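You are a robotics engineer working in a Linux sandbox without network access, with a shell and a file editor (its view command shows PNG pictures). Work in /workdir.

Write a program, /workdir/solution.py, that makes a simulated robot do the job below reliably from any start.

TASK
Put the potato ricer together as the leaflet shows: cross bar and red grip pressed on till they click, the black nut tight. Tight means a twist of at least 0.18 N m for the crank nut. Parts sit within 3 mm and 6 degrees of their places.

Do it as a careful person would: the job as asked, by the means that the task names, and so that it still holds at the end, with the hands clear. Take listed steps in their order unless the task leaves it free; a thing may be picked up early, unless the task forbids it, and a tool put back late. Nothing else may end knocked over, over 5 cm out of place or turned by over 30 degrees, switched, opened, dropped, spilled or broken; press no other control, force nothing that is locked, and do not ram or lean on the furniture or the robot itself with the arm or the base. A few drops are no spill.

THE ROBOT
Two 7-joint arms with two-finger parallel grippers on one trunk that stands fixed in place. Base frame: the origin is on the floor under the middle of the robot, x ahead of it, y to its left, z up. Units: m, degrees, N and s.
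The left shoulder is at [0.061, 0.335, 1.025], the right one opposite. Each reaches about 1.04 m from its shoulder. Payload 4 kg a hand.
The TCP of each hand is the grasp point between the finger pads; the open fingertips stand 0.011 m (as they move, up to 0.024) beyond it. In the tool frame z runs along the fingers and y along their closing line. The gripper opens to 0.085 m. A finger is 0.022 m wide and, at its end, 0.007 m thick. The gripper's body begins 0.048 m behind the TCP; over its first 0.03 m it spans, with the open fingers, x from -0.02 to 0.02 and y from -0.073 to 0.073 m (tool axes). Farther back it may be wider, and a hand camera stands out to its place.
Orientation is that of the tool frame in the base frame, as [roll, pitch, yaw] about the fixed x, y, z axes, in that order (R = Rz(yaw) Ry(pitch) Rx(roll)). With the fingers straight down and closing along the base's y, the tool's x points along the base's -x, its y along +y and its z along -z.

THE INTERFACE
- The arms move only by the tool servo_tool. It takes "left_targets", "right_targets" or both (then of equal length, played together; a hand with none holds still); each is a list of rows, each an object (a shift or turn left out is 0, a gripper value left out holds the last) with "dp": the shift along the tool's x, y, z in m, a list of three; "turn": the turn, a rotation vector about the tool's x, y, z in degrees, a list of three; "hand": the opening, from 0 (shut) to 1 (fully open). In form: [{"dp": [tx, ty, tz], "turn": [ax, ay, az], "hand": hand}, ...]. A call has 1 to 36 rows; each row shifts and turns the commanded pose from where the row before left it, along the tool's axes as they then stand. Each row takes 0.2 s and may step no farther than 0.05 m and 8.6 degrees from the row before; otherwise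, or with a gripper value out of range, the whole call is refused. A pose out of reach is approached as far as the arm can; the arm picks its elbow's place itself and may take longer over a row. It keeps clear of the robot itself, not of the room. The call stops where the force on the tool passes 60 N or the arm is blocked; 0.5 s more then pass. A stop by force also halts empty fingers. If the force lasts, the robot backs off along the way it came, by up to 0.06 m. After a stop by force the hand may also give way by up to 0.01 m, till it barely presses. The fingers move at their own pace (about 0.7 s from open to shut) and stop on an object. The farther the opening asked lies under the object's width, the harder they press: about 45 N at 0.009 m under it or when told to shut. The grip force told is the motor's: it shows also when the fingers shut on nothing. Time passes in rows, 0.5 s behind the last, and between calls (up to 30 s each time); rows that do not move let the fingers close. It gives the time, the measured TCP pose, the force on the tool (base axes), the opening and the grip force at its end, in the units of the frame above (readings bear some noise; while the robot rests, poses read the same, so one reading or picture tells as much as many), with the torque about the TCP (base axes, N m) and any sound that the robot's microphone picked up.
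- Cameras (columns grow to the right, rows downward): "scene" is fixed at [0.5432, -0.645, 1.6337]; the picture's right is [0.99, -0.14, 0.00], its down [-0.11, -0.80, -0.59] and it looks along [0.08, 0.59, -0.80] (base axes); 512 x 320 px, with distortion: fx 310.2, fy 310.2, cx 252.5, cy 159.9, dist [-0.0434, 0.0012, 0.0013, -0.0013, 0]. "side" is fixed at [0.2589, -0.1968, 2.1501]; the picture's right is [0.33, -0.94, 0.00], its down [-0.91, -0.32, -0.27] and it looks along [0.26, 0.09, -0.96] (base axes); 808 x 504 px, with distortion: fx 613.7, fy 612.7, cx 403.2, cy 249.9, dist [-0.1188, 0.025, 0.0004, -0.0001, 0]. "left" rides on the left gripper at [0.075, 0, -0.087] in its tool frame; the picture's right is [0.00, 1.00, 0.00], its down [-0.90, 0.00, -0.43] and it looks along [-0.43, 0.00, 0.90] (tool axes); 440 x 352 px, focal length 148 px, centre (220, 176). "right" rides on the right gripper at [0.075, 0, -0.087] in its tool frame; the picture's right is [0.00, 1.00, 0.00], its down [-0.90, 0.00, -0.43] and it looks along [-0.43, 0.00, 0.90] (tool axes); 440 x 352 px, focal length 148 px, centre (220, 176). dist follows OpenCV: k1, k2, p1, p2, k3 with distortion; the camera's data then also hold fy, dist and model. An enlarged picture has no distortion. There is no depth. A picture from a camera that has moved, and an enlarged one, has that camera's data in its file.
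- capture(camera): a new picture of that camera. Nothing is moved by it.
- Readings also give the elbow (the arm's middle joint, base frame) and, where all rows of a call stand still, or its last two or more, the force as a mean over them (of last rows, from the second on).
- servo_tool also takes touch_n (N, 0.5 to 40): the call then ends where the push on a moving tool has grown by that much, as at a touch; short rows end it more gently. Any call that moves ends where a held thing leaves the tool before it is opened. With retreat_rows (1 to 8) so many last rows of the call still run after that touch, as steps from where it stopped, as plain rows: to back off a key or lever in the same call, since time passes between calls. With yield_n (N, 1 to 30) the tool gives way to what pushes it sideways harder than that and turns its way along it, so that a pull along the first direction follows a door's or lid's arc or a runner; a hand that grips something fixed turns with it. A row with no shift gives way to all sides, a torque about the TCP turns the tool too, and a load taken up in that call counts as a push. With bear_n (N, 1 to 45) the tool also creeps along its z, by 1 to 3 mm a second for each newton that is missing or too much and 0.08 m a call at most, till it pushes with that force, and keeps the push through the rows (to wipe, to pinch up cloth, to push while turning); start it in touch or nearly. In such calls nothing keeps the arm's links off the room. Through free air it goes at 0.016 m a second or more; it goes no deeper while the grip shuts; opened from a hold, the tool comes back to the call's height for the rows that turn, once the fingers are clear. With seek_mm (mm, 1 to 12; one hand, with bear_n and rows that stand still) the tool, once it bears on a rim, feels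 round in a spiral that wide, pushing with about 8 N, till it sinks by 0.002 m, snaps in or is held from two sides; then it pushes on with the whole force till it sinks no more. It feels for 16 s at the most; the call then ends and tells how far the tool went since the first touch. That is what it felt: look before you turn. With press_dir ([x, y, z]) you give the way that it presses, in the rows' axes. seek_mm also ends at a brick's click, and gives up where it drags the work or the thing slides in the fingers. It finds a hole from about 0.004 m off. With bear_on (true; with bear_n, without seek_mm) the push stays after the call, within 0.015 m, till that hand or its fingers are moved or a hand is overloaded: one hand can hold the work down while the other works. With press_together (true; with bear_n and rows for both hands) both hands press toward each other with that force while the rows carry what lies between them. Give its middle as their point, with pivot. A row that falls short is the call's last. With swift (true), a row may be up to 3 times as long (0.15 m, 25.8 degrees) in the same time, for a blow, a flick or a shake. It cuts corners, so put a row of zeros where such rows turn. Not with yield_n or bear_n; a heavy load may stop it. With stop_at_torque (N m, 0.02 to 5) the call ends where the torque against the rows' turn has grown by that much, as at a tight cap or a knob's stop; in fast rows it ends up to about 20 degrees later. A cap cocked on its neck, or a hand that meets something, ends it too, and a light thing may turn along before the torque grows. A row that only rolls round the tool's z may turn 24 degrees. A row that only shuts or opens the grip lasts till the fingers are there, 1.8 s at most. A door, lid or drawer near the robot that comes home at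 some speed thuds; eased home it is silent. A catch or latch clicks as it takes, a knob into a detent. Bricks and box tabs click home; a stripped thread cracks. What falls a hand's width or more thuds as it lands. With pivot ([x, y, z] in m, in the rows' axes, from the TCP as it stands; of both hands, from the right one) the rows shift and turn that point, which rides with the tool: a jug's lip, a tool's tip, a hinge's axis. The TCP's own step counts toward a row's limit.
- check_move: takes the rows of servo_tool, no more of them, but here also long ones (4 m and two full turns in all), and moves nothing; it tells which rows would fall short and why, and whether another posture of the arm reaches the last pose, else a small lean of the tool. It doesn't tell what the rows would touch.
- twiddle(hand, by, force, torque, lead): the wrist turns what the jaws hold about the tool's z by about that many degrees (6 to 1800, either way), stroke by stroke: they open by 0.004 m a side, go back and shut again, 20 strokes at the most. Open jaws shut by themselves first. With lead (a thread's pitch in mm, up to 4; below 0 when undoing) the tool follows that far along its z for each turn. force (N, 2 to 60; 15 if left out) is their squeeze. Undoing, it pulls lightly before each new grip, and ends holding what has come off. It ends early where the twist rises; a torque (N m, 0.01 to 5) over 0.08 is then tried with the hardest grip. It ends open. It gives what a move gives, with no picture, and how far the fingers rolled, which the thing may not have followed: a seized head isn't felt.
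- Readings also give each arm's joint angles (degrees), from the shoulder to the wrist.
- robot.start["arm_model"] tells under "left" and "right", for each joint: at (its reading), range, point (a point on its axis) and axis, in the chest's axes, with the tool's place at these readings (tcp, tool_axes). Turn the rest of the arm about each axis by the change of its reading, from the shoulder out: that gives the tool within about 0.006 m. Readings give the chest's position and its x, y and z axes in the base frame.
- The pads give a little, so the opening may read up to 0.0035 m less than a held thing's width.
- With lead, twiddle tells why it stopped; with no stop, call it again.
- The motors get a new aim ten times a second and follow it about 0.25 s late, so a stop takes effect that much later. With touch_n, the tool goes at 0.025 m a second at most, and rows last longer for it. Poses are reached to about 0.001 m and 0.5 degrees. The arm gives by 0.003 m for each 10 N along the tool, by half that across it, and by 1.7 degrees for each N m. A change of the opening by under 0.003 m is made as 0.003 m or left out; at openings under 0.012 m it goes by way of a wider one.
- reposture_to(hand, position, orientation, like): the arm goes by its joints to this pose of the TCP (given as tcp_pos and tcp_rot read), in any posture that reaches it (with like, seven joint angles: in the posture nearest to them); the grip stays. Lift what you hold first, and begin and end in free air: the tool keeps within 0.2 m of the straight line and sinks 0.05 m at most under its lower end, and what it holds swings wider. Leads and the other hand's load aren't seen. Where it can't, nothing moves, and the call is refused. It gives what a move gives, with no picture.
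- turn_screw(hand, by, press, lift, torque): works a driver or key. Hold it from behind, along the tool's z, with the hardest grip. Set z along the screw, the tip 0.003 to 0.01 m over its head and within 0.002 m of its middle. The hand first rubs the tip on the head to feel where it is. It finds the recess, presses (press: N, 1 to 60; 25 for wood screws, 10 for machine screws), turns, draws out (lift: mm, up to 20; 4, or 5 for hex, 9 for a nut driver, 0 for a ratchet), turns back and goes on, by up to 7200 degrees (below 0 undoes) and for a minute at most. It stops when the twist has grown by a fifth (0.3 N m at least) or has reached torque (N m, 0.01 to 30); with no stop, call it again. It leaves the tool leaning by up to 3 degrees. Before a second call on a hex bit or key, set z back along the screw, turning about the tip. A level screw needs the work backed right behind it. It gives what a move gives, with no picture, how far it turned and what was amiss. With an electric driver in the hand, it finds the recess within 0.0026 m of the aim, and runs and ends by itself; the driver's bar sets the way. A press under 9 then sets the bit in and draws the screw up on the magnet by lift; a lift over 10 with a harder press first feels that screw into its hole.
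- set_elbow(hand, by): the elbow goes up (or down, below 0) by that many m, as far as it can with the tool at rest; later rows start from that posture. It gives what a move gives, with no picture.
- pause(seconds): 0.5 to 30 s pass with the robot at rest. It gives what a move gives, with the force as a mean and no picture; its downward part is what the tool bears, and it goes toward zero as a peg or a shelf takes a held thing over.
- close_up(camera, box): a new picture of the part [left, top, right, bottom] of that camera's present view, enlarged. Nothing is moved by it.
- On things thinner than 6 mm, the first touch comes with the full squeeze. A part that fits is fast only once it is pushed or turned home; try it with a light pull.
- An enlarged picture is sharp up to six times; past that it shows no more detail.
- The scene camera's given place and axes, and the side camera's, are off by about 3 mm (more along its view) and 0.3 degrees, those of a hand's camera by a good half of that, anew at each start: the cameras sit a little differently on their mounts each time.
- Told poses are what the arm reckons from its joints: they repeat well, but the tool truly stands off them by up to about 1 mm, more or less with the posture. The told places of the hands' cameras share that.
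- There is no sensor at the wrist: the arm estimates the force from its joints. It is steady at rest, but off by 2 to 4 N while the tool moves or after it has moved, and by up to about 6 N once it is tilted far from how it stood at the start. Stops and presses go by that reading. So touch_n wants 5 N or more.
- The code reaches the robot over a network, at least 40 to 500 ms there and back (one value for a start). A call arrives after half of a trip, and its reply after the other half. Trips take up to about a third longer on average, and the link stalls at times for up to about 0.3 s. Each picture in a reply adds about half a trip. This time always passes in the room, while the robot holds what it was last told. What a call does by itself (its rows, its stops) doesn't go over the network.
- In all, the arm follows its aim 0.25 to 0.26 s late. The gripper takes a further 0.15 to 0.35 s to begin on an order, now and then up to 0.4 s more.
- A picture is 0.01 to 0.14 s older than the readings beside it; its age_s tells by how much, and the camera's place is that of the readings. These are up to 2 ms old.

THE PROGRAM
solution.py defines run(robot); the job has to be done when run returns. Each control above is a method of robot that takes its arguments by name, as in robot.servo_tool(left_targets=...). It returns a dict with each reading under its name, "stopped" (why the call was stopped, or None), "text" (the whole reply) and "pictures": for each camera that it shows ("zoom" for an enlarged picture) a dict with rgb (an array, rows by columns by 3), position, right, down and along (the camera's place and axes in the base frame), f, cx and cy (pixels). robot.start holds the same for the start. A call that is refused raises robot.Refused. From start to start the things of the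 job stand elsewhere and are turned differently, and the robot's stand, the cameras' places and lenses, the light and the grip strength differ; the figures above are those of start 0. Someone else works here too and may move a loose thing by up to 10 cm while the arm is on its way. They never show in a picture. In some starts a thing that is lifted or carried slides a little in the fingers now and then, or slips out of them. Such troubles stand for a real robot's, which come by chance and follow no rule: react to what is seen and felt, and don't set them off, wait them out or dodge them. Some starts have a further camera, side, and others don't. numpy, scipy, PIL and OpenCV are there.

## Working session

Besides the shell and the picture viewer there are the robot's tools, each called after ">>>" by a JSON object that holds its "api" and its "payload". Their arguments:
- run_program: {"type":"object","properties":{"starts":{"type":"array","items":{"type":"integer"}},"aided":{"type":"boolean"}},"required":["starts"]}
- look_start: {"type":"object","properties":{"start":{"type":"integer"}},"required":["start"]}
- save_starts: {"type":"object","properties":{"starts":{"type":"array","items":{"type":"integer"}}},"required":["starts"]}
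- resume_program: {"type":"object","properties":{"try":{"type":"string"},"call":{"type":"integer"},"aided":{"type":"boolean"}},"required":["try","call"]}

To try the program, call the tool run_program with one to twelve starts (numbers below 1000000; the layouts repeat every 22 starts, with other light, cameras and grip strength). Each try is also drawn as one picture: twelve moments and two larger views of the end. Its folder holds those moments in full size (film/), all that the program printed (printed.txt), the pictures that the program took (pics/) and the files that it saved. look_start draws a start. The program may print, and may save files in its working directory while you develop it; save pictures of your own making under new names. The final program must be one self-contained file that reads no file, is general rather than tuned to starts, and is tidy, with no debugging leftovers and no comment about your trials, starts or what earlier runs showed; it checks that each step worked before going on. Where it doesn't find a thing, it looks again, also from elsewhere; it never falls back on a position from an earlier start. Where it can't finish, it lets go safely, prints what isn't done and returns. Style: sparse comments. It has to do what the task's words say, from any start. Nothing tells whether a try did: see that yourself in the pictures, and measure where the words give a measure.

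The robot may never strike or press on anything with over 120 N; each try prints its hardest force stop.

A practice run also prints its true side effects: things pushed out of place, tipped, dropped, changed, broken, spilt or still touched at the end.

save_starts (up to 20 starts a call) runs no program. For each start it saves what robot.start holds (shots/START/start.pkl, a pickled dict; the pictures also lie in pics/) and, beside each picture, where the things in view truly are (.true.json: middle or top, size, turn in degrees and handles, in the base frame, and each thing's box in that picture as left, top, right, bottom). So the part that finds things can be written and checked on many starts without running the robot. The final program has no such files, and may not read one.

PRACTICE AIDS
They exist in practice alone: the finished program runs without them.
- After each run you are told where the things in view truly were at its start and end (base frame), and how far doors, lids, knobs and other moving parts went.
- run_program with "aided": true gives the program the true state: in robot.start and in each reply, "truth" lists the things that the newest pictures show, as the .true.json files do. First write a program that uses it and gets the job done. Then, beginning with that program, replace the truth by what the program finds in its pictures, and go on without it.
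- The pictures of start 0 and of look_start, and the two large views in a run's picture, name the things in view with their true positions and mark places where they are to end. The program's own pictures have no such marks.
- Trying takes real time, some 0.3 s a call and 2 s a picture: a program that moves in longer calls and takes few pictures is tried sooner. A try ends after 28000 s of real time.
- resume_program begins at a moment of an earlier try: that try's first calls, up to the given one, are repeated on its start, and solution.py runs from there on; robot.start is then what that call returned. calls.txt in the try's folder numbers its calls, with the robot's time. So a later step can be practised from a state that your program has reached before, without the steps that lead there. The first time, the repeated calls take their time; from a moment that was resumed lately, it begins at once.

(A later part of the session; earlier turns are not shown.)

```bash
cd /workdir; cat dev/src/40_hand.py; cat dev/build.sh; cat dev/debug.py
```

```text
# ---------------------------------------------------------------- the hands

class Trouble(Exception):
    """A step didn't work; it may be tried anew after a fresh look."""


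REACH = 0.728
WRIST = 0.3095
FULL_GAP = 0.085
POSTURE = [0, 5, 0, 100, 0, 54, 0]


class Hand:
    def __init__(self, rig, name):
        self.rig, self.name, self.side = rig, name, 1 if name == 'left' else -1
        start = rig.robot.start
        self.shoulder = np.array(start['chest position']) + np.array([0.061, 0.335 * self.side, 0]) @ np.array(start['chest axes'])
        self.read(start)
        self.lens = View(start['pictures'][name])
        self.lens_axes = self.lens.axes @ self.tool[:3, :3]
        self.mount = apply(inverse(self.tool), self.lens.eye)
        self.aim = np.r_[self.tool[:3, 3], tool_angles(self.tool[:3, :3], -90 * self.side)]
        self.held = None
        self.home = pose((0.51, 0.35 * self.side, 1.08), tool_axes(0, 22))
        self.aside = pose((0.45, 0.62 * self.side, 1.10), tool_axes(35 * self.side, 22))

    def read(self, reply):
        if self.name + '_tcp_pos' in reply:
            self.tool = pose(reply[self.name + '_tcp_pos'], Rotation.from_euler('xyz', reply[self.name + '_tcp_rot'], degrees=True).as_matrix())
            self.force = np.array(reply[self.name + '_wrist_force'], float)
            self.gap = reply[self.name + '_finger_gap']
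            self.joints = np.array(reply[self.name + '_joint angles'], float)

    def strain(self, poses):
        """A cost for tool poses that grows toward the limits of the arm and is infinite beyond them."""
        arm = poses[..., :3, 3] - WRIST * poses[..., :3, 2] - self.shoulder
        length = norm(arm)
        swing = np.abs(wrap(np.degrees(np.arctan2(poses[..., 1, 0], poses[..., 0, 0]) - np.arctan2(arm[..., 1], arm[..., 0]))))
        across = np.maximum(-self.side * poses[..., 1, 3] - 0.15, 0)
        cost = (np.maximum(length - 0.67, 0) / 0.035) ** 2 + (swing / 130) ** 2 + (across / 0.2) ** 2
        return np.where((length < REACH) & (length > 0.33) & (swing < 150), cost, np.inf)

    def pulled_in(self, T):
        arm = T[:3, 3] - WRIST * T[:3, 2] - self.shoulder
        excess = norm(arm[:2]) - np.sqrt(max((REACH - 0.003) ** 2 - arm[2] ** 2, 0.01))
        return shifted(T, -max(excess, 0) * unit(bearing(arm)))

    def coordinates(self, T):
        return np.r_[T[:3, 3], tool_angles(T[:3, :3], bearing(T[:3, 3] - WRIST * T[:3, 2] - self.shoulder))]

    def course(self, poses, step=0.04, turn=8.0, count=1):
        """The coordinates along straight legs from the present aim through the poses."""
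        points = [self.aim]
        for T in poses:
            a, b = points[-1], self.coordinates(T)
            n = int(np.ceil(max(norm(b[:3] - a[:3]) / step, norm(b[3:] - a[3:]) / turn, count)))
            points += list(np.linspace(a, b, n + 1)[1:])
        return points

    @staticmethod
    def rows(course):
        rows = []
        for a, b in zip(course, course[1:]):
            back = tool_axes(*a[3:]).T
            rows.append({'dp': (back @ (b[:3] - a[:3])).tolist(),
                         'turn': Rotation.from_matrix(back @ tool_axes(*b[3:])).as_rotvec(degrees=True).tolist()})
        return rows

    def can(self, poses):
        rows = self.rows(self.course(poses, 0.3, 45))[:36]
        try:
            return 'fall short' not in self.rig.robot.check_move(**{self.name + '_targets': rows})['text']
        except self.rig.robot.Refused:
            return True

    def sync(self):
        self.aim = self.coordinates(self.tool)

    def flipped(self):
        return self.joints[5] < 0

    def restore_posture(self):
        """At rest, takes the arm to the posture that is farthest from its limits if it has drifted far from that."""
        drift = np.abs(self.joints - POSTURE)
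        if self.joints[1] < 0 or drift.max() > 100 or drift[3:].max() > 40:
            orientation = Rotation.from_matrix(self.home[:3, :3]).as_euler('xyz', degrees=True)
            with contextlib.suppress(self.rig.robot.Refused):
                self.rig.read(self.rig.robot.reposture_to(hand=self.name, position=self.home[:3, 3].tolist(),
                                                          orientation=orientation.tolist(), like=POSTURE))
                self.sync()

    def play(self, rows, **options):
        """Runs rows and tells why they stopped. Only a stop that the options ask for is no trouble."""
        stopped = None
        for k in range(0, len(rows), 36):
            stopped = self.rig.servo({self.name + '_targets': rows[k:k + 36], **options})
            if stopped:
                break
        if stopped or 'bear_n' in options:
            self.sync()
        if stopped and 'left the tool' in stopped:
            what, self.held = 'the ' + NAMES[self.held[0]] if self.held else 'something', None
            for _ in range(3):
                self.rig.servo({self.name + '_targets': [{'hand': 0.6}, {}, {}]})
                if self.gap > 0.045:
                    break
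            self.sync()
            raise Trouble(f'{what} slipped out of the {self.name} hand')
        if stopped and not set(options) - {'swift'}:
            raise Trouble(f'the {self.name} hand met something on its way')
        return stopped

    def follow(self, poses, gap=None, step=0.04, turn=8.0, rest=0, **options):
        course = self.course(poses, step, turn)
        rows = self.rows(course) + [{} for _ in range(rest)]
        if gap is not None:
            rows[0]['hand'] = float(np.clip(gap / FULL_GAP, 0, 1))
        self.aim = course[-1]
        return self.play(rows, **options)

    def miss(self, T):
        return apart(T, self.tool)

    def move(self, *poses, gap=None, within=0.002):
        """Moves through free air and corrects until the measured pose is the last one."""
        self.follow(poses, gap, step=0.03 if self.held else 0.045)
        for _ in range(3):
            distance, angle = self.miss(poses[-1])
            if distance < within and angle < 0.3 + 200 * within:
                return
            if distance > 0.03:
                break
            self.sync()
            self.follow(poses[-1:])
        if self.miss(poses[-1])[0] > max(within, 0.004):
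            self.sync()
            raise Trouble(f'the {self.name} hand fell short of its pose')

    def aimed(self):
        return pose(self.aim[:3], tool_axes(*self.aim[3:]))

    def feel(self, shift, force=7):
        """Moves on slowly and tells whether it touched something."""
        return bool(self.follow([shifted(self.aimed(), shift)], step=0.004, touch_n=force))

    def bear(self, force, rows=4, **options):
        return self.play([{} for _ in range(rows)], bear_n=force, press_dir=(-self.tool[2, :3]).tolist(), **options)

    def ease(self, free):
        """Rises until the push on the tool is back at its reading in free air."""
        for _ in range(3):
            push = self.force[2] - free[2]
            if push < 5:
                break
            self.follow([shifted(self.aimed(), UP * push * 0.00022)])
        self.sync()

    def jaws(self, gap):
        self.play([{'hand': float(np.clip(gap / FULL_GAP, 0, 1))}])

    def blockers(self, tool):
        held = [(MODELS[self.held[0]], tool @ self.held[1])] if self.held else []
        return [(hand_model(round(self.gap * 1000), 11), tool)] + held

    def hidden(self, tool, points, things):
        """Which points the camera would not see with the tool in a pose."""
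        eye = apply(tool, self.mount)
        local = (points - eye) @ (self.lens_axes @ tool[:3, :3].T).T
        hidden = (np.abs(local[:, :2]) > [1.4, 1.1] * local[:, 2:]).any(1)
        for model, T in self.blockers(tool) + things:
            hidden |= model.hides(T, points, eye)
        return hidden

    def picture(self, box):
        reply = self.rig.robot.close_up(camera=self.name, box=[float(v) for v in box])
        self.rig.read(reply)
        return View(reply['pictures']['zoom'], apply(self.tool, self.mount), self.blockers(self.tool))

    def look(self, point, radius):
        """An enlarged picture of the surroundings of a point."""
        local = self.lens_axes @ (apply(inverse(self.tool), point) - self.mount)
        size, depth = self.lens.size, max(local[2], 0.02)
        half = np.clip(self.lens.f * radius * norm(local) / depth ** 2, size[1] / 12, size[1] / 2) * size / size[1]
        centre = np.clip(self.lens.centre + self.lens.f * local[:2] / depth, half, size - half)
        return self.picture([*(centre - half), *(centre + half)])

    def calibrate(self):
        """Finds where the camera sits from the edges of the open fingers."""
        view = self.look(apply(self.tool, (0, 0, -0.005)), 0.043)
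        view.blockers = []
        fit = Fit([view], pad_model(self.gap), self.tool, [(axis, 0.007) for axis in self.tool[:3, :3].T], stiffness=0.005)
        if fit.score > 0.35:
            self.mount = self.mount - apply(inverse(self.tool), fit.T[:3, 3])
        return fit.score > 0.35


class Rig:
    def __init__(self, robot):
        self.robot, self.clicks = robot, 0
        self.hands = [Hand(self, 'left'), Hand(self, 'right')]

    def other(self, hand):
        return self.hands[hand is self.hands[0]]

    def read(self, reply):
        for hand in self.hands:
            hand.read(reply)
        heard = ' '.join(line for line in reply['text'].splitlines() if line.startswith('heard'))
        self.clicks += 'snap' in heard or 'click' in heard

    def servo(self, arguments):
        try:
            reply = self.robot.servo_tool(**arguments)
        except self.robot.Refused as refusal:
            for hand in self.hands:
                hand.sync()
            raise Trouble(f'a move was refused: {refusal}')
        self.read(reply)
        return reply['stopped']

    def move_both(self, poses):
        count = max(len(hand.course([T])) for hand, T in zip(self.hands, poses))
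        courses = [hand.course([T], count=count) for hand, T in zip(self.hands, poses)]
        for k in range(0, count, 36):
            stopped = self.servo({hand.name + '_targets': hand.rows(course[k:k + 37]) for hand, course in zip(self.hands, courses)})
            for hand, course in zip(self.hands, courses):
                hand.aim = course[min(k + 36, count)]
                if stopped:
                    hand.sync()
            if stopped:
                raise Trouble('the hands were stopped on their way')

#!/bin/bash
# build.sh [final | N] [STATE.pkl|-] [extra.py]  (N = stop after N steps, 0 = all)
cd /workdir
if [ "$1" = final ]; then cat dev/src/*.py > solution.py; else
  R=None; [ -n "$2" ] && [ "$2" != - ] && R="'$(realpath $2)'"
  (cat dev/src/*.py dev/debug.py; [ -n "$3" ] && cat $3; echo "STOP_AFTER = ${1:-0}"; echo "RESUME = $R") > solution.py; fi
python -c "import ast;ast.parse(open('solution.py').read())" && wc -l solution.py


# ======== debug wrapper (not in the final program)
import time as _time, pickle as _pickle, sys as _sys, traceback as _tb
np.set_printoptions(precision=4, suppress=True, linewidth=200)
_D = dict(t=0, truth={}, n=0, calls=0, fits=[], depth=0)
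_LOG = open('log.txt', 'w', buffering=1)
def _log(*a): _LOG.write(' '.join(str(x) for x in (f"[{_D['t']:.0f}|{_D['calls']}]", *a)).replace('np.float64', '') + '\n')
_print = print
def print(*a): _print(f"[{_D['t']:.0f}]", *a); _log('!!', *a, *[h.joints.round() for h in _D['job'].hands])
def _tp(n):
    t = _D['truth'].get({'crank': 'arm'}.get(n, n))
    if not t: return None
    c = np.array(t['centre']); y = t['yaw']
    if n == 'bowl': c = c + 0.0497 * unit(y) + 0.009 * unit(y + 90)
    return c, y, t['tilt'], t['foot_top_z']
def _err(n, T):
    t = _tp(n)
    if not t: return ''
    m = T[:3, 3] if n == 'bowl' else apply(T, MODELS[n].middle)
    return f"err {((m - t[0]) * 1000).round(1)[:2 if n == 'bowl' else 3]} yaw {wrap(yaw_of(T) - t[1]):.1f} tilt {lean_of(T):.1f}/{t[2]} z {t[3]}"
_read = Rig.read
def _r(self, reply):
    _read(self, reply); _D['t'] = reply.get('time_s', _D['t'])
    for t in reply.get('truth') or []: _D['truth'][t['name'].split()[-1]] = t
    for h in self.hands:
        if h.name + '_ft_torque' in reply: h.torque = reply[h.name + '_ft_torque']
    extra = [l for l in reply['text'].splitlines() if l.startswith(('heard', 'the left tool went', 'the right tool went'))]
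    extra += [l[:150] for l in reply['text'].splitlines() if 'out of reach' in l]
    if reply['stopped'] and 'as much as was asked' not in reply['stopped']: extra.append(reply['stopped'][:110])
    if extra: _log('   *', ' | '.join(extra))
Rig.read = _r
_finit = Fit.__init__
def _f(self, views, model, T, *a, **k):
    _finit(self, views, model, T, *a, **k); _D['fits'].append(self)
Fit.__init__ = _f
def _shot(tag, fit):
    ims = []
    for v in fit.views:
        im = np.ascontiguousarray(v.rgb[..., ::-1]).copy()
        P = apply(fit.T, fit.model.outline(fit.T, v.eye, 5 / v.f)[0]); P = P[v.shows(P, fit.others)]
        for u in v.project(P): cv2.circle(im, (int(round(u[0])), int(round(u[1]))), 0, (0, 255, 0), -1)
        cv2.putText(im, f"{_D['t']:.0f} {tag} {fit.score:.2f}", (3, 340), 0, 0.5, (0, 0, 255), 1); ims.append(im)
    _D['n'] += 1
    cv2.imwrite(f"dbg_{_D['n']:03d}_{tag}.jpg", np.hstack(ims[:2]))
    _pickle.dump(dict(views=[dict(rgb=v.rgb, position=v.eye, right=v.axes[0], down=v.axes[1], along=v.axes[2], f=v.f, cx=v.centre[0] + .5, cy=v.centre[1] + .5) for v in fit.views[:2]],
                      T=fit.T, start=fit.start, score=fit.score, truth=dict(_D['truth']), hands=[(h.tool, h.gap, h.held) for h in _D['job'].hands], places=dict(_D['job'].places), fitted=list(_D['job'].fitted)), open(f"dbg_{_D['n']:03d}_{tag}.pkl", 'wb'))
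def _wrap(cls, name, after=None, before=None):
    if not hasattr(cls, name): return
    f = getattr(cls, name)
    def g(self, *a, **k):
        n0 = len(_D['fits']); _D['depth'] += 1
        if before: before(self, *a, **k)
        try:
            r = f(self, *a, **k)
            if after: after(self, r, _D['fits'][n0:], *a, **k)
            return r
        except Trouble:
            if len(_D['fits']) > n0 and name in ('inspect', 'sight', 'over_nut', 'track_bowl', 'verify'): _shot('FAIL' + name, _D['fits'][-1]); _log('fail', name, [round(x.score, 2) for x in _D['fits'][n0:]][-6:])
            raise
        finally:
            _D['depth'] -= 1
            if not _D['depth']: _D['fits'].clear()
    setattr(cls, name, g)
def _ang(T): return tool_angles(T[:3, :3], 0).round()
def _a_insp(s, r, F, hand, name, *a):
    f = F[-1]; _shot('insp_' + name, f); _log('  inspect', name, round(f.score, 2), f'seen {f.seen:.2f}', _err(name, r))
def _a_bowl(s, r, F, hand):
    _log(f'  bowl moved {r[0] * 1000:.1f} score {F[0].score:.2f}', _err('bowl', s.places['bowl']))
    if F[0].score < .35: _shot('bowl', F[0])
def _a_sight(s, r, F, hand, name, *a):
    u = s.target(name)[1]; _shot('sight_' + name, F[-1]); _log('  sight', u, f'{F[-1].score:.2f} seen {F[-1].seen:.2f} d', ((F[-1].T - F[-1].start)[:2, 3] * 1000).round(1), _err(u, s.places[u]))
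def _a_held(s, r, F, hand, G):
    n = hand.held[0]; _shot('held_' + n, F[-1]); D = r[0] @ inverse(hand.held[1]); m = apply(hand.held[1], MODELS[n].middle)
    _log('  held', n, f'{F[-1].score:.2f} gain {r[1]:.2f} gap {hand.gap} d', ((apply(D, m) - m) * 1000).round(1), f'rot {np.degrees(np.arcsin(D[0, 2])):.1f} | nominal', _err(n, hand.tool @ hand.held[1]))
def _a_plan(s, r, F, T, *a):
    m = r[0]; _log('plan', s.name, m.hand.name, f'cost {m.cost:.1f}', 'FINAL' if r[1] else 'stage', m.grasp.tool[:3, 3].round(3), _ang(m.grasp.tool), '->', m.goal[:3, 3].round(3), _ang(m.goal @ inverse(T) @ m.grasp.tool), 'slide', m.slide[:2].round(2))
def _a_feel(s, r, F, shift, force=7):
    if s.held or r: _log(f'   feel {r} f', s.force.round(1), f'h {((s.tool @ s.held[1])[2, 3] - PARTS[s.held[0]].seat) * 1000:.1f}' if s.held else s.tool[:3, 3])
def _a_bear(s, r, F, force, *a, **k):
    _log(f'   bear {force} {k} f', s.force.round(1), f'h {((s.tool @ s.held[1])[2, 3] - PARTS[s.held[0]].seat) * 1000:.1f}' if s.held else s.tool[:3, 3])
def _a_move(s, r, F, *poses, gap=None, within=0.002):
    if within < 0.0008: _log('   aligned', ((s.tool - poses[-1])[:3, 3] * 1000).round(2), f'{s.miss(poses[-1])[1]:.2f}deg')
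def _a_interp(s, r, F, views):
    if _D['t'] > 20: _log('truth', {n: (t['centre'], t['yaw'], t['tilt']) for n, t in _D['truth'].items() if n not in s.fitted and n not in ('leaflet', 'bowl')})
    _log('survey', len(views), {n: (s.places[n][:2, 3].round(3).tolist(), round(yaw_of(s.places[n])), round(lean_of(s.places[n]))) for n in r if n not in s.fitted})
def _rel():
    n, c = _tp('nut'), _tp('crank')
    return f"nut-crank {wrap(n[1] - c[1]):.0f} crank {c[1]:.0f} nz {n[3][0]}" if n and c else ''
def _b_grasp(s, hand): _D['free'] = s.rig.other(hand).force
def _a_swing(s, r, F, hand, heading, tilt, pace=8.0, press=0):
    if press: _D["pf"] = hand.force
    if hand.gap < .033 and 'free' in _D and s.wound >= RUN_DOWN and 'grip' not in s.fitted:
        o = s.rig.other(hand); d = o.force - _D['free']; tw = d @ unit(bearing(o.tool[:3, 3] - s.places['nut'][:3, 3]) - 80) * .072
        _log(f'   swing w{s.wound:.0f} {hand.aim[3]:.0f} t{tilt} twist {tw:.2f}', d.round(1), 'tq', round(hand.torque[2], 2), 'f', hand.force.round(1), _yaws())
def _a_stroke(s, r, F, hand, stop, *a): _D['twist'] = r[-1]; _log(f'  stroke wound {s.wound:.0f}', np.round(r, 2), 'post after', (stop.force - _D['free']).round(1), _D.pop('pf', ''), _yaws())
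_wrap(Job, 'grasp_nut', None, _b_grasp); _wrap(Job, 'stroke', _a_stroke)
def _a_crank(s, r, F, view):
    r = r[0]; k = next(i for i, f in enumerate(F) if f.T is r); _shot('crank', F[k - 1]); _log('  crank', f'{F[k - 1].score:.2f} {F[k].score:.2f} ends', sorted([round(f.score, 2) for f in F[::2]])[::-1][:4], _err('crank', r))
_wrap(Job, 'crank_from', _a_crank)
def _a_nut(s, r, F, hand):
    F = [f for f in F if f.model is MODELS['nut']]
    _shot('nut', F[-1]); _log('  nut', hand.name, f'{F[-1].score:.2f}', _err('nut', s.places['nut']), 'crank', round(yaw_of(s.places['crank']), 1), _err('crank', s.places['crank']))
def _a_ident(s, r, F, hand, name):
    F = [f for f in F if len(f.others)]
    _log('  ident', hand.name, name, sorted([round(f.score, 2) for f in F])[::-1][:4], (f'{r.score:.2f} seen {r.seen:.2f} ' + _err(name, r.T)) if r else 'NO')
    if not r or r.views[0].eye[2] > 1.1: _shot(('ident_' if r else 'NOident_') + name, r or F[0])
_wrap(Job, 'identify', _a_ident)
_wrap(Job, 'inspect', _a_insp); _wrap(Job, 'track_bowl', _a_bowl); _wrap(Job, 'sight', _a_sight); _wrap(Job, 'held_pose', _a_held)
_wrap(Planner, 'plan', _a_plan); _wrap(Hand, 'feel', _a_feel); _wrap(Hand, 'bear', _a_bear); _wrap(Hand, 'move', _a_move)
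_wrap(Job, 'interpret', _a_interp); _wrap(Job, 'swing', _a_swing); _wrap(Job, 'over_nut', _a_nut)
_wrap(Job, 'turning_pair', lambda s, r, F, *a: _log('pair', r[0].name, round(r[1])))
_wrap(Hand, 'restore_posture', lambda s, r, F: np.abs(_D['j'] - s.joints).max() > 1 and _log('  * repostured', s.name, _D['j'].round(), s.joints.round(), s.miss(s.home)), lambda s: _D.update(j=s.joints))
_wrap(Hand, 'calibrate', lambda s, r, F: _log('calib', s.name, round(F[0].score, 2), (s.mount * 1000).round(1)))
_wrap(Hand, 'can', lambda s, r, F, *a: r or _log('   cannot', s.name, a[0][-1][:3, 3], _ang(a[0][-1])))
class _Proxy:
    def __init__(s, robot, start): s.r, s.start, s.Refused = robot, start, robot.Refused
    def __getattr__(s, n):
        def call(**k):
            _D['calls'] += 1; return getattr(s.r, n)(**k)
        return call
def _snap(job, name, action):
    _D['step'] = _D.get('step', -1) + 1
    keep = ('mount', 'lens_axes', 'aim', 'shoulder', 'tool', 'gap', 'joints', 'force')
    st = dict(step=_D['step'], calls=_D['calls'], start=job.rig.robot.start, clicks=job.rig.clicks, hands=[{k: getattr(h, k) for k in keep} for h in job.hands],
              job={k: v for k, v in vars(job).items() if k in ('places', 'fitted', 'wound', 'clicks_before', 'doubted')},
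              leaflet=job.leaflet and (job.leaflet[0].corners, job.leaflet[1]), table=job.table_room and job.table_room.__self__.table)
    _pickle.dump(st, open(f"state_{_D['step']}_{_D['calls']}.pkl", 'wb')); _log('STEP', _D['step'], name)
_wrap(Job, 'attempt', None, _snap)
def _yaws():
    p, c, n, b = (_tp(k) for k in ('paddle', 'crank', 'nut', 'bowl'))
    return f"c-p {wrap(c[1] - p[1], 180):.0f} n-p {wrap(n[1] - p[1]):.0f} c-b {wrap(c[1] - b[1]):.0f} n {n[0][:2]} {n[3][0]} tilt {c[2]}" if p and c and n else ''
def run(robot):
    st = RESUME and _pickle.load(open(RESUME, 'rb'))
    job = _D['job'] = Job(_Proxy(robot, st['start'] if st else robot.start))
    if st:
        for h, v in zip(job.hands, st['hands']): vars(h).update(v)
        vars(job).update(st['job']); job.rig.clicks = st['clicks']; _D.update(calls=st['calls'], step=st['step'] - 1)
        job.leaflet = st['leaflet'] and (Model(plain=[st['leaflet'][0] * 1000]), st['leaflet'][1])
        sv = Survey.__new__(Survey); sv.table = st['table']; job.table_room = sv.inside
        job.begin = lambda: None
    job.steps = lambda f=job.steps: f()[st['step'] if st else 0:STOP_AFTER or None]
    if 'experiment' in globals(): experiment(job)
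    try: job.run()
    except Exception: _tb.print_exc(file=_sys.stdout); _tb.print_exc(file=_LOG)
    print(_yaws(), 'clicks', job.rig.clicks, 'twist', round(_D.get('twist', 0), 2), 'cpu', round(_time.process_time()))
```

```bash
cd /workdir; ls runs/030_start11 | grep state; dev/build.sh 8 runs/030_start11/state_7_214.pkl
```

```text
state_0_6.pkl
state_1_35.pkl
state_2_68.pkl
state_3_103.pkl
state_4_138.pkl
state_5_151.pkl
state_6_183.pkl
state_7_214.pkl
state_8_359.pkl
1939 solution.py
```

>>> {"api": "resume_program", "payload": {"try": "030_start11", "call": 214, "aided": true}}

```text
start 11: the program ran to its end; ended at 531 s after 173 calls; force stops 0; side effects: none; picture: runs/036_start11/film.png
truly, at the start (base frame, m): ricer bowl middle [0.665, 0.005, 0.792], turned 0.0 degrees; sieve disc middle [0.669, -0.185, 0.751], turned -7.0 degrees; pressing paddle middle [0.828, -0.224, 0.794], turned -28.0 degrees; coil spring middle [0.735, -0.367, 0.76], turned -121.0 degrees; crank arm middle [0.759, 0.195, 0.754], turned 137.0 degrees; cross bar middle [0.624, 0.294, 0.752], turned -77.0 degrees; crank nut middle [0.59, -0.33, 0.749], turned -12.0 degrees; crank grip middle [0.777, 0.373, 0.753], turned -172.0 degrees
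truly, at the end (base frame, m): ricer bowl middle [0.666, 0.006, 0.792], turned 0.0 degrees; sieve disc middle [0.715, 0.015, 0.781], turned 7.0 degrees; pressing paddle middle [0.716, 0.014, 0.827], turned 101.0 degrees; coil spring middle [0.716, 0.014, 0.821], turned 41.0 degrees; crank arm middle [0.722, -0.019, 0.873], turned -79.0 degrees; cross bar middle [0.716, 0.014, 0.845], turned -3.0 degrees; crank nut middle [0.716, 0.014, 0.88], turned -9.0 degrees; crank grip middle [0.777, 0.373, 0.753], turned -172.0 degrees
[526] The potato ricer is put together.
[531] c-p 0 n-p -110 c-b -79 n [0.716 0.014] 0.871 tilt 0 clicks 1 twist 0.37 cpu 2
```

```bash
cd /workdir; cat runs/036_start11/log.txt | cut -c1-220
```

```text
[0|214] STEP 7 None
[0|214] pair left -92
[255|220]   bowl moved 1.9 score 0.37 err [-1. -0.] yaw -3.6 tilt 0.0/0 z [0.74, 0.844]
[255|221]   crank 0.47 0.47 ends [(0.47), (0.15), (0.13), (0.11)] err [ 2.2 -1.4  3. ] yaw -0.9 tilt 0.0/5 z [0.852, 0.888]
[255|221]   nut left 0.30 err [-0.2  1.  -0. ] yaw 14.5 tilt 0.0/0 z [0.877, 0.895] crank 153.1 err [ 2.2 -1.4  3. ] yaw -0.9 tilt 0.0/5 z [0.852, 0.888]
[255|221] pair left -92
[279|238]   stroke wound -95 [0.02] post after [-0.3 -1.3  2.2] [0.4 0.  7.3] c-p 0 n-p -93 c-b 151 n [0.715 0.014] 0.876 tilt 5
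[292|245]   stroke wound 45 [0.06] post after [-1.1  0.9 -0.7] [-0.8  0.4  9. ] c-p 0 n-p 132 c-b 146 n [0.715 0.014] 0.876 tilt 6
[303|251]   stroke wound 185 [-0.03] post after [0.3 0.7 0. ] [-0.6  1.2  7.6] c-p 0 n-p -6 c-b 144 n [0.715 0.014] 0.875 tilt 5
[314|257]   stroke wound 325 [-0.04] post after [ 0.5 -0.2  0.8] [0.6 0.8 8.1] c-p 0 n-p -141 c-b 140 n [0.715 0.014] 0.875 tilt 5
[326|264]   stroke wound 465 [-0.01] post after [-1.3  1.  -0.2] [-1.5  0.4  6.5] c-p 0 n-p 83 c-b 137 n [0.715 0.015] 0.875 tilt 5
[337|270]   stroke wound 605 [-0.04] post after [0.4 0.1 0.9] [-0.9  0.7  7.5] c-p 0 n-p -53 c-b 134 n [0.715 0.014] 0.874 tilt 5
[348|276]   stroke wound 745 [0.05] post after [-0.7 -0.2  1.4] [0.3 1.5 6.7] c-p 0 n-p 169 c-b 132 n [0.715 0.014] 0.874 tilt 5
[360|283]   stroke wound 885 [-0.05] post after [ 1.  -0.9 -0.7] [-1.   0.1  9.1] c-p 0 n-p 32 c-b 128 n [0.715 0.014] 0.873 tilt 5
[372|290]   stroke wound 1025 [-0.01] post after [0.1 0.2 0. ] [-0.4 -0.8  6.5] c-p 0 n-p -104 c-b 121 n [0.715 0.014] 0.873 tilt 5
[386|299]   stroke wound 1165 [0.] post after [ 0.   0.5 -1.2] [-0.9 -1.1  7.7] c-p 0 n-p 119 c-b 117 n [0.715 0.015] 0.873 tilt 5
[397|305]   stroke wound 1305 [0.1] post after [-1.6 -0.2  1.8] [-2.1  0.9  8.4] c-p 0 n-p -19 c-b 115 n [0.715 0.015] 0.872 tilt 5
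[408|311]   stroke wound 1445 [0.01] post after [ 0.  -0.7 -0.2] [-1.   1.6  7.1] c-p 0 n-p -158 c-b 113 n [0.715 0.015] 0.872 tilt 5
[422|319]   stroke wound 1585 [-0.02] post after [0.3 0.3 0.5] [-0.8  1.3  7.9] c-p 0 n-p 66 c-b 110 n [0.715 0.014] 0.872 tilt 4
[434|326]   stroke wound 1725 [0.08] post after [-1.   0.5  0.1] [0.5 0.1 8.3] c-p -1 n-p -65 c-b 102 n [0.715 0.014] 0.871 tilt 3
[445|332]   stroke wound 1865 [-0.08] post after [ 1.2 -0.1 -0.2] [-0.9  1.6  7.4] c-p -2 n-p 162 c-b 95 n [0.715 0.015] 0.871 tilt 1
[456|338]    swing w2000 -96 t21 twist -0.01 [0.1 0.8 0.7] tq 0.12 f [-0.4 -0.2  8.4] c-p -2 n-p 56 c-b 62 n [0.715 0.015] 0.871 tilt 0
[457|339]    swing w2005 -96 t21 twist -0.02 [0.1 1.  0.7] tq 0.09 f [ 1.  -2.7  0.3] c-p -2 n-p 56 c-b 62 n [0.715 0.015] 0.871 tilt 0
[458|340]   stroke wound 2005 [-0.03 -0.02] post after [0.1 1.  0.7] [-0.4 -0.2  8.4] c-p -2 n-p 56 c-b 62 n [0.715 0.015] 0.871 tilt 0
[465|344]    swing w2005 14 t21 twist 0.03 [-0.6  0.9 -0.2] tq -0.03 f [-2.9 -1.3  8.7] c-p -1 n-p 51 c-b 38 n [0.716 0.014] 0.87 tilt 0
[467|345]    swing w2035 -16 t21 twist 0.03 [-0.6  0.9  0. ] tq -0.03 f [-2.3  0.6  7.7] c-p -1 n-p 50 c-b 8 n [0.716 0.014] 0.87 tilt 0
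[469|346]    swing w2065 -46 t21 twist 0.03 [-0.5  0.8 -0.1] tq 0.23 f [-2.7 -0.8  7.9] c-p -1 n-p 50 c-b -22 n [0.716 0.014] 0.87 tilt 0
[470|347]    swing w2095 -76 t21 twist -0.03 [0.4 0.5 0.1] tq 0.0 f [-0.7 -0.4  6.9] c-p -1 n-p 50 c-b -52 n [0.715 0.014] 0.87 tilt 0
[472|348]    swing w2125 -96 t21 twist 0.06 [-0.6 -1.8 -0.2] tq 0.22 f [-0.9  0.4  9.7] c-p -1 n-p 50 c-b -72 n [0.715 0.014] 0.871 tilt 0
[472|349]    swing w2145 -96 t21 twist 0.07 [-0.7 -1.6 -0.2] tq 0.04 f [ 0.2 -3.   1.5] c-p -2 n-p 50 c-b -73 n [0.715 0.015] 0.871 tilt 0
[474|350]   stroke wound 2145 [ 0.03  0.03  0.03 -0.03  0.06] post after [-0.7 -1.7 -0.3] [-0.9  0.4  9.7] c-p -2 n-p 50 c-b -73 n [0.715 0.015] 0.871 tilt 0
[482|355]    swing w2145 14 t21 twist 0.08 [-1.1  0.2  0.1] tq 0.2 f [-3.5  0.5  7.8] c-p -2 n-p 28 c-b -81 n [0.716 0.014] 0.87 tilt 1
[484|356]    swing w2175 -16 t21 twist 0.13 [-1.8  0.1  0.7] tq 0.28 f [-2.8  1.   7.6] c-p -1 n-p -1 c-b -81 n [0.716 0.014] 0.87 tilt 1
[485|357]    swing w2205 -36 t21 twist 0.19 [-2.6 -0.2  0.6] tq 0.38 f [-3.5  2.1  7.3] c-p -1 n-p -21 c-b -81 n [0.716 0.014] 0.87 tilt 1
[487|358]    swing w2225 -56 t21 twist 0.26 [-3.5 -0.6  0.4] tq 0.31 f [-1.2  1.8  6.6] c-p -1 n-p -41 c-b -81 n [0.716 0.013] 0.87 tilt 1
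[488|359]    swing w2245 -76 t21 twist 0.28 [-3.8 -0.8  0.4] tq 0.37 f [-1.4  1.8  7.2] c-p -1 n-p -61 c-b -81 n [0.716 0.013] 0.87 tilt 1
[490|360]    swing w2265 -96 t21 twist 0.34 [-4.6 -0.8  0.9] tq 0.39 f [2.1 1.8 7.6] c-p -1 n-p -79 c-b -82 n [0.716 0.014] 0.87 tilt 0
[490|361]    swing w2285 -96 t21 twist 0.31 [-4.3 -0.5  0.9] tq 0.38 f [ 3.3  0.3 -0.3] c-p -1 n-p -80 c-b -81 n [0.716 0.014] 0.87 tilt 0
[492|362]   stroke wound 2285 [0.08 0.13 0.19 0.26 0.28 0.34] post after [ 0.7  0.6 -0.1] [2.1 1.8 7.6] c-p -1 n-p -80 c-b -79 n [0.716 0.014] 0.87 tilt 0
[499|366]    swing w2285 24 t21 twist 0.43 [-6.1  0.4  2.3] tq 0.4 f [ 5.2 -1.   0.3] c-p 0 n-p -95 c-b -82 n [0.716 0.015] 0.87 tilt 1
[501|367]   stroke wound 2305 [0.43] post after [0.1 1.7 0.2]  c-p -1 n-p -96 c-b -79 n [0.715 0.014] 0.871 tilt 0
[506|371]    swing w2305 24 t21 twist 0.46 [-6.1 -2.8  0.4] tq 0.64 f [ 3.3 -0.5 -0.8] c-p -1 n-p -110 c-b -83 n [0.716 0.015] 0.87 tilt 1
[507|372]   stroke wound 2325 [0.46] post after [ 0.5 -0.7 -1.3]  c-p -1 n-p -110 c-b -79 n [0.715 0.014] 0.871 tilt 0
[512|376]    swing w2325 24 t21 twist 0.39 [-5.2 -2.1  1.3] tq 0.49 f [ 2.8 -0.5  0.2] c-p -1 n-p -110 c-b -83 n [0.716 0.015] 0.87 tilt 0
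[514|377]   stroke wound 2345 [0.39] post after [-0.7 -0.4  0.7]  c-p 0 n-p -110 c-b -79 n [0.716 0.014] 0.871 tilt 0
[519|381]    swing w2345 24 t21 twist 0.36 [-4.8 -2.3  0.9] tq 0.61 f [ 3.5 -1.2 -0.6] c-p -1 n-p -110 c-b -83 n [0.716 0.015] 0.87 tilt 1
[520|382]   stroke wound 2365 [0.37] post after [ 0.7  1.4 -0.7]  c-p 0 n-p -110 c-b -79 n [0.716 0.014] 0.871 tilt 0
[526|385] !! The potato ricer is put together. [ 51.  63.  64.  44. -40.  76. -38.] [ -8.   4.  -4. 100.  -1.  54.   4.]
[531|387] !! c-p 0 n-p -110 c-b -79 n [0.716 0.014] 0.871 tilt 0 clicks 1 twist 0.37 cpu 2 [ 64.   8.  77. 102. -14.  55.  17.] [ -8.   4.  -4. 100.  -1.  54.   4.]
```

```bash
cd /workdir; for d in runs/02[6-9]_* runs/030_*; do echo "$d: $(grep -h 'bowl moved' $d/log.txt | sed -E 's/.*score ([0-9.]+).*yaw (-?[0-9.]+).*/\2(\1)/' | tr '\n' ' ')"; done; ls runs/029_start43; cat dev/src/30_fit.py
```

```text
runs/026_start19: -0.3(0.52) -0.2(0.51) -0.3(0.52) -1.1(0.49) -0.1(0.54) -0.1(0.52) -0.3(0.45) -0.1(0.57) -0.2(0.50) -0.1(0.53) -0.0(0.50) -0.1(0.51) 
runs/026_start22: -0.5(0.43) -0.4(0.49) -0.4(0.45) 0.0(0.48) -0.6(0.52) -0.3(0.48) 0.0(0.50) 0.6(0.47) 0.5(0.46) 0.7(0.48) 0.4(0.51) 0.8(0.43) 
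runs/026_start30: 0.6(0.46) -0.1(0.54) -1.0(0.54) -1.5(0.48) -1.2(0.47) -1.3(0.47) -1.3(0.47) -1.2(0.48) -0.3(0.44) -0.1(0.55) -0.1(0.48) 0.2(0.47) 
runs/026_start33: -0.5(0.45) -1.0(0.46) -0.1(0.46) 0.5(0.53) 0.7(0.53) 2.4(0.41) 2.8(0.53) 3.1(0.51) 0.8(0.42) 1.2(0.43) 1.3(0.49) 
runs/027_start12: -0.2(0.51) 0.1(0.47) -0.2(0.51) 0.4(0.46) -0.3(0.49) -0.1(0.50) -0.0(0.60) 0.0(0.47) -0.2(0.49) -0.3(0.48) 0.6(0.43) 0.0(0.57) 
runs/027_start14: -0.6(0.54) -0.9(0.41) -0.6(0.45) 0.4(0.46) -0.2(0.49) -0.5(0.40) 0.4(0.57) 0.3(0.61) 0.3(0.56) 0.3(0.57) -0.2(0.57) 0.4(0.64) 0.3(0.62) 
runs/027_start15: 0.4(0.46) -0.4(0.50) 0.4(0.43) 0.0(0.46) 0.0(0.42) 0.8(0.51) 0.1(0.43) -0.4(0.46) -1.1(0.46) -1.2(0.40) -1.0(0.56) 0.5(0.65) 
runs/027_start17: 0.1(0.54) 0.2(0.43) 0.0(0.49) 0.1(0.51) 0.2(0.49) 0.0(0.49) 0.6(0.52) 0.6(0.53) 0.0(0.40) 0.2(0.44) -0.2(0.54) 0.0(0.46) 0.8(0.52) 0.8(0.50) 
runs/028_start21: -0.4(0.41) 0.3(0.45) 0.5(0.44) -0.3(0.43) -1.4(0.59) 0.2(0.44) -0.4(0.58) -0.7(0.45) -0.8(0.38) -0.3(0.43) -0.8(0.40) -0.5(0.52) -0.9(0.41) -0.8(0.41) 
runs/028_start23: -0.8(0.49) -0.7(0.46) -0.9(0.47) 0.1(0.41) 0.3(0.52) -0.9(0.43) -0.7(0.44) -0.0(0.44) 0.4(0.41) -0.5(0.54) -0.1(0.44) -0.1(0.44) 
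runs/028_start25: 0.3(0.49) -0.2(0.45) 0.2(0.49) -0.3(0.51) 0.7(0.48) 0.6(0.53) 0.4(0.54) 0.1(0.47) 0.9(0.48) 0.3(0.49) 0.0(0.47) 
runs/028_start27: -0.3(0.48) 0.9(0.38) -0.1(0.44) -1.3(0.47) -0.2(0.46) -0.2(0.57) 0.4(0.45) -0.2(0.47) -0.2(0.41) -0.5(0.60) -0.9(0.41) -0.1(0.47) 
runs/029_start26: -0.5(0.42) -0.0(0.40) -0.5(0.42) 0.1(0.46) -0.6(0.42) -0.5(0.45) 0.6(0.43) -0.1(0.48) -0.1(0.46) -0.7(0.59) -0.3(0.44) 0.0(0.45) 
runs/029_start38: -0.7(0.46) -0.4(0.51) -0.5(0.48) -0.8(0.50) -0.6(0.47) -1.3(0.51) -0.5(0.48) -0.8(0.46) -0.8(0.46) -0.6(0.45) -0.6(0.46) -0.5(0.46) 
runs/029_start42: 0.4(0.54) 0.3(0.43) -0.4(0.48) -0.7(0.41) -0.7(0.49) -0.5(0.54) 0.1(0.45) -0.3(0.53) -0.3(0.52) -0.0(0.59) -0.4(0.50) -0.2(0.52) 
runs/029_start43: -0.0(0.50) 1.0(0.46) 0.1(0.49) -1.1(0.45) 1.0(0.48) 0.2(0.49) 0.1(0.47) 0.7(0.49) -0.0(0.50) -0.3(0.44) -0.3(0.62) -0.4(0.48) -0.4(0.43) 
runs/030_start11: -1.1(0.49) -2.1(0.47) -2.7(0.51) -2.9(0.40) -2.8(0.41) -2.8(0.43) -4.2(0.42) -4.3(0.40) -4.4(0.41) 
runs/030_start27: -0.4(0.44) 1.5(0.40) -0.2(0.44) -0.5(0.47) -0.2(0.47) -0.4(0.54) -0.3(0.43) -0.5(0.46) -0.5(0.45) 
calls.txt
dbg_001_ident_disc.jpg
dbg_001_ident_disc.pkl
dbg_002_insp_disc.jpg
dbg_002_insp_disc.pkl
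dbg_003_held_disc.jpg
dbg_003_held_disc.pkl
dbg_004_sight_disc.jpg
dbg_004_sight_disc.pkl
dbg_005_held_disc.jpg
dbg_005_held_disc.pkl
dbg_006_held_disc.jpg
dbg_006_held_disc.pkl
dbg_007_ident_paddle.jpg
dbg_007_ident_paddle.pkl
dbg_008_insp_paddle.jpg
dbg_008_insp_paddle.pkl
dbg_009_held_paddle.jpg
dbg_009_held_paddle.pkl
dbg_010_sight_paddle.jpg
dbg_010_sight_paddle.pkl
dbg_011_held_paddle.jpg
dbg_011_held_paddle.pkl
dbg_012_held_paddle.jpg
dbg_012_held_paddle.pkl
dbg_013_ident_spring.jpg
dbg_013_ident_spring.pkl
dbg_014_insp_spring.jpg
dbg_014_insp_spring.pkl
dbg_015_held_spring.jpg
dbg_015_held_spring.pkl
dbg_016_sight_spring.jpg
dbg_016_sight_spring.pkl
dbg_017_held_spring.jpg
dbg_017_held_spring.pkl
dbg_018_held_spring.jpg
dbg_018_held_spring.pkl
dbg_019_ident_bar.jpg
dbg_019_ident_bar.pkl
dbg_020_insp_bar.jpg
dbg_020_insp_bar.pkl
dbg_021_held_bar.jpg
dbg_021_held_bar.pkl
dbg_022_ident_bar.jpg
dbg_022_ident_bar.pkl
dbg_023_insp_bar.jpg
dbg_023_insp_bar.pkl
dbg_024_held_bar.jpg
dbg_024_held_bar.pkl
dbg_025_sight_bar.jpg
dbg_025_sight_bar.pkl
dbg_026_held_bar.jpg
dbg_026_held_bar.pkl
dbg_027_held_bar.jpg
dbg_027_held_bar.pkl
dbg_028_sight_bar.jpg
dbg_028_sight_bar.pkl
dbg_029_ident_crank.jpg
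dbg_029_ident_crank.pkl
dbg_030_insp_crank.jpg
dbg_030_insp_crank.pkl
dbg_031_held_crank.jpg
dbg_031_held_crank.pkl
dbg_032_sight_crank.jpg
dbg_032_sight_crank.pkl
dbg_033_held_crank.jpg
dbg_033_held_crank.pkl
dbg_034_held_crank.jpg
dbg_034_held_crank.pkl
dbg_035_ident_nut.jpg
dbg_035_ident_nut.pkl
dbg_036_insp_nut.jpg
dbg_036_insp_nut.pkl
dbg_037_held_nut.jpg
dbg_037_held_nut.pkl
dbg_038_sight_nut.jpg
dbg_038_sight_nut.pkl
dbg_039_held_nut.jpg
dbg_039_held_nut.pkl
dbg_040_held_nut.jpg
dbg_040_held_nut.pkl
dbg_041_crank.jpg
dbg_041_crank.pkl
dbg_042_nut.jpg
dbg_042_nut.pkl
dbg_043_crank.jpg
dbg_043_crank.pkl
dbg_044_nut.jpg
dbg_044_nut.pkl
dbg_045_crank.jpg
dbg_045_crank.pkl
dbg_046_nut.jpg
dbg_046_nut.pkl
dbg_047_ident_grip.jpg
dbg_047_ident_grip.pkl
dbg_048_insp_grip.jpg
dbg_048_insp_grip.pkl
dbg_049_held_grip.jpg
dbg_049_held_grip.pkl
dbg_050_held_grip.jpg
dbg_050_held_grip.pkl
dbg_051_insp_grip.jpg
dbg_051_insp_grip.pkl
dbg_052_held_grip.jpg
dbg_052_held_grip.pkl
dbg_053_crank.jpg
dbg_053_crank.pkl
dbg_054_sight_grip.jpg
dbg_054_sight_grip.pkl
dbg_055_held_grip.jpg
dbg_055_held_grip.pkl
dbg_056_held_grip.jpg
dbg_056_held_grip.pkl
dbg_057_crank.jpg
dbg_057_crank.pkl
dbg_058_nut.jpg
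dbg_058_nut.pkl
dbg_059_crank.jpg
dbg_059_crank.pkl
dbg_060_nut.jpg
dbg_060_nut.pkl
film
film.png
log.txt
pics
printed.txt
solution.py

# ---------------------------------------------------------------- fitting models to pictures

DIRECTIONS = 12


class View:
    def __init__(self, picture, eye=None, blockers=()):
        self.rgb = np.asarray(picture['rgb'])
        self.eye = np.asarray(picture['position'] if eye is None else eye, float)
        self.axes = np.array([picture['right'], picture['down'], picture['along']], float)
        self.f, self.centre = picture['f'], np.array([picture['cx'], picture['cy']]) - 0.5
        self.size = np.array(self.rgb.shape[1::-1])
        self.blockers = list(blockers)
        self._edges = {}

    def project(self, points):
        local = (points - self.eye) @ self.axes.T
        return self.centre + self.f * local[..., :2] / np.maximum(local[..., 2:], 1e-3)

    def on_plane(self, pixels, z):
        pixels = np.asarray(pixels, float)
        ray = np.concatenate([(pixels - self.centre) / self.f, np.ones(pixels.shape[:-1] + (1,))], -1) @ self.axes
        return self.eye + ray * (z - self.eye[2]) / np.minimum(ray[..., 2:], -1e-3)

    def shows(self, points, others=()):
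        pixels = self.project(points)
        seen = ((pixels > 3) & (pixels < self.size - 4)).all(-1)
        for model, T in (*self.blockers, *others):
            seen[seen] = ~model.hides(T, points[seen], self.eye)
        return seen

    def edges(self, slack):
        """Edge strength for each direction, stacked; slack (pixels) widens the ridges."""
        if slack not in self._edges:
            self._edges[slack] = self._spread(slack) if slack else self._ridges()
        return self._edges[slack]

    def _ridges(self):
        r, g, b = cv2.split(cv2.GaussianBlur(np.log(self.rgb.astype(np.float32) + 30), (0, 0), 0.9))
        channels = cv2.merge([(r + g + b) / 3, (r + g) / 2 - b, 0.7 * (r - g)])
        gx, gy = (cv2.Scharr(channels, cv2.CV_32F, *d) / 32 for d in ((1, 0), (0, 1)))
        xx, xy, yy = (gx * gx).sum(2), (gx * gy).sum(2), (gy * gy).sum(2)
        strength = np.sqrt(xx + yy)
        scale = cv2.GaussianBlur(cv2.dilate(strength, np.ones((5, 5))), (0, 0), 1) + 2.5 * np.median(strength) + 0.004
        along = []
        for k in range(DIRECTIONS):
            c, s = (float(v) for v in unit(180 * k / DIRECTIONS)[:2])
            along.append(np.sqrt(np.maximum(c * c * xx + 2 * c * s * xy + s * s * yy, 0)))
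        return np.vstack([np.maximum(along[k] - along[k - DIRECTIONS // 2], 0) / scale for k in range(DIRECTIONS)])

    def _spread(self, slack):
        disk = cv2.getStructuringElement(cv2.MORPH_ELLIPSE, (2 * slack - 1,) * 2)
        return cv2.GaussianBlur(cv2.dilate(self.edges(0), disk), (0, 0), 0.6 * slack)

    def respond(self, points, tangents, slack):
        pixels = self.project(points)
        run = self.project(points + 1e-4 * tangents) - pixels
        k = np.round(np.arctan2(run[..., 0], -run[..., 1]) / np.pi * DIRECTIONS) % DIRECTIONS
        inside = ((pixels > 1) & (pixels < self.size - 2)).all(-1)
        u, v = pixels[..., 0].astype(np.float32), (pixels[..., 1] + k * self.size[1]).astype(np.float32)
        return cv2.remap(self.edges(slack), u, v, cv2.INTER_LINEAR) * inside


class Fit:
    """Searches the pose in which a model's edges lie best on the edges of one or more views.

    shifts and turns list the freedoms as (direction, range in m) and (axis, range in degrees).
    """

    def __init__(self, views, model, T, shifts, turns=(), others=(), pivot=None, stiffness=0.02):
        self.views, self.model, self.others, self.stiffness = views, model, others, stiffness
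        self.start, self.pivot = T, apply(T, model.middle) if pivot is None else pivot
        self.moves = np.array([np.r_[np.multiply(d, r), 0, 0, 0] for d, r in shifts] +
                              [np.r_[0, 0, 0, np.multiply(a, np.radians(r))] for a, r in turns])
        self.T, self.score, self.seen = T, 0.0, 0.0
        if self._sample(T):
            self._search()

    def _poses(self, values):
        move = values @ self.moves
        R = Rotation.from_rotvec(move[:, 3:]).as_matrix()
        return R @ self.start[:3, :3], self.pivot + move[:, :3] + R @ (self.start[:3, 3] - self.pivot)

    def _sample(self, T):
        self.samples, total = [], 0
        for view in self.views:
            points, tangents = self.model.outline(T, view.eye, 2.5 / view.f)
            seen = np.flatnonzero(view.shows(apply(T, points), self.others))
            total += len(points)
            if len(seen):
                self.samples.append((view, points[seen], tangents[seen]))
        count = sum(len(s[1]) for s in self.samples)
        self.seen = count / max(total, 1)
        return count >= 8

    def _rate(self, values, slack):
        R, p = self._poses(values)
        R, responses = R.transpose(0, 2, 1), []
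        thin = 1 + sum(len(s[1]) for s in self.samples) // (120 if slack else 500)
        for view, points, tangents in self.samples:
            responses.append(view.respond(points[::thin] @ R + p[:, None], tangents[::thin] @ R, slack))
        return np.hstack(responses).mean(1) - self.stiffness * (values ** 2).sum(1)

    def _pixels(self):
        """How far the edges travel over the range of each freedom."""
        R, p = self._poses(0.01 * np.eye(len(self.moves)))
        travel = [norm(v.project(pts @ R.transpose(0, 2, 1) + p[:, None]) - v.project(apply(self.start, pts)))
                  for v, pts, _ in self.samples]
        return np.maximum(100 * np.percentile(np.hstack(travel), 80, axis=1), 1.0)

    def _climb(self, value, step, slack, rounds):
        around = np.array(list(itertools.product((0, -1, 1), repeat=len(value))))
        for _ in range(rounds):
            values = np.clip(value + around * step, -1.2, 1.2)
            rates = self._rate(values, slack)
            value = values[rates.argmax()]
            if rates.argmax() == 0:
                break
        return value, rates.max()

    def _search(self):
        pixels = self._pixels()
        slack = next((s for s in (2, 4, 8) if np.prod(2 * np.ceil(pixels / (1.5 * s)) + 1) < 12000), 16)
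        axes = [np.linspace(-1, 1, 2 * int(np.ceil(n / (1.5 * slack))) + 1) for n in pixels]
        grid = np.array(list(itertools.product(*axes)))
        rates = np.concatenate([self._rate(part, slack) for part in np.array_split(grid, 1 + len(grid) // 2000)])
        tried = []
        for _ in range(min(len(grid), 3 + slack)):
            value = grid[rates.argmax()]
            rates[np.abs((grid - value) * pixels).max(1) < 2 * slack] = -9
            for s in (8, 4, 2):
                if s <= slack:
                    value, _ = self._climb(value, 0.6 * s / pixels, s, 4)
            tried.append(self._climb(value, 0.7 / pixels, 0, 6))
        value = max(tried, key=lambda t: t[1])[0]
        for step in (0.5, 0.2, 0.07):
            self.T = pose(*[x[0] for x in self._poses(value[None])][::-1])
            if not self._sample(self.T):
                return
            value, rate = self._climb(value, step / pixels, 0, 12)
        self.T = pose(*[x[0] for x in self._poses(value[None])][::-1])
        self.score = rate + self.stiffness * (value ** 2).sum()


def level(reach):
    return [((1, 0, 0), reach), ((0, 1, 0), reach)]
```

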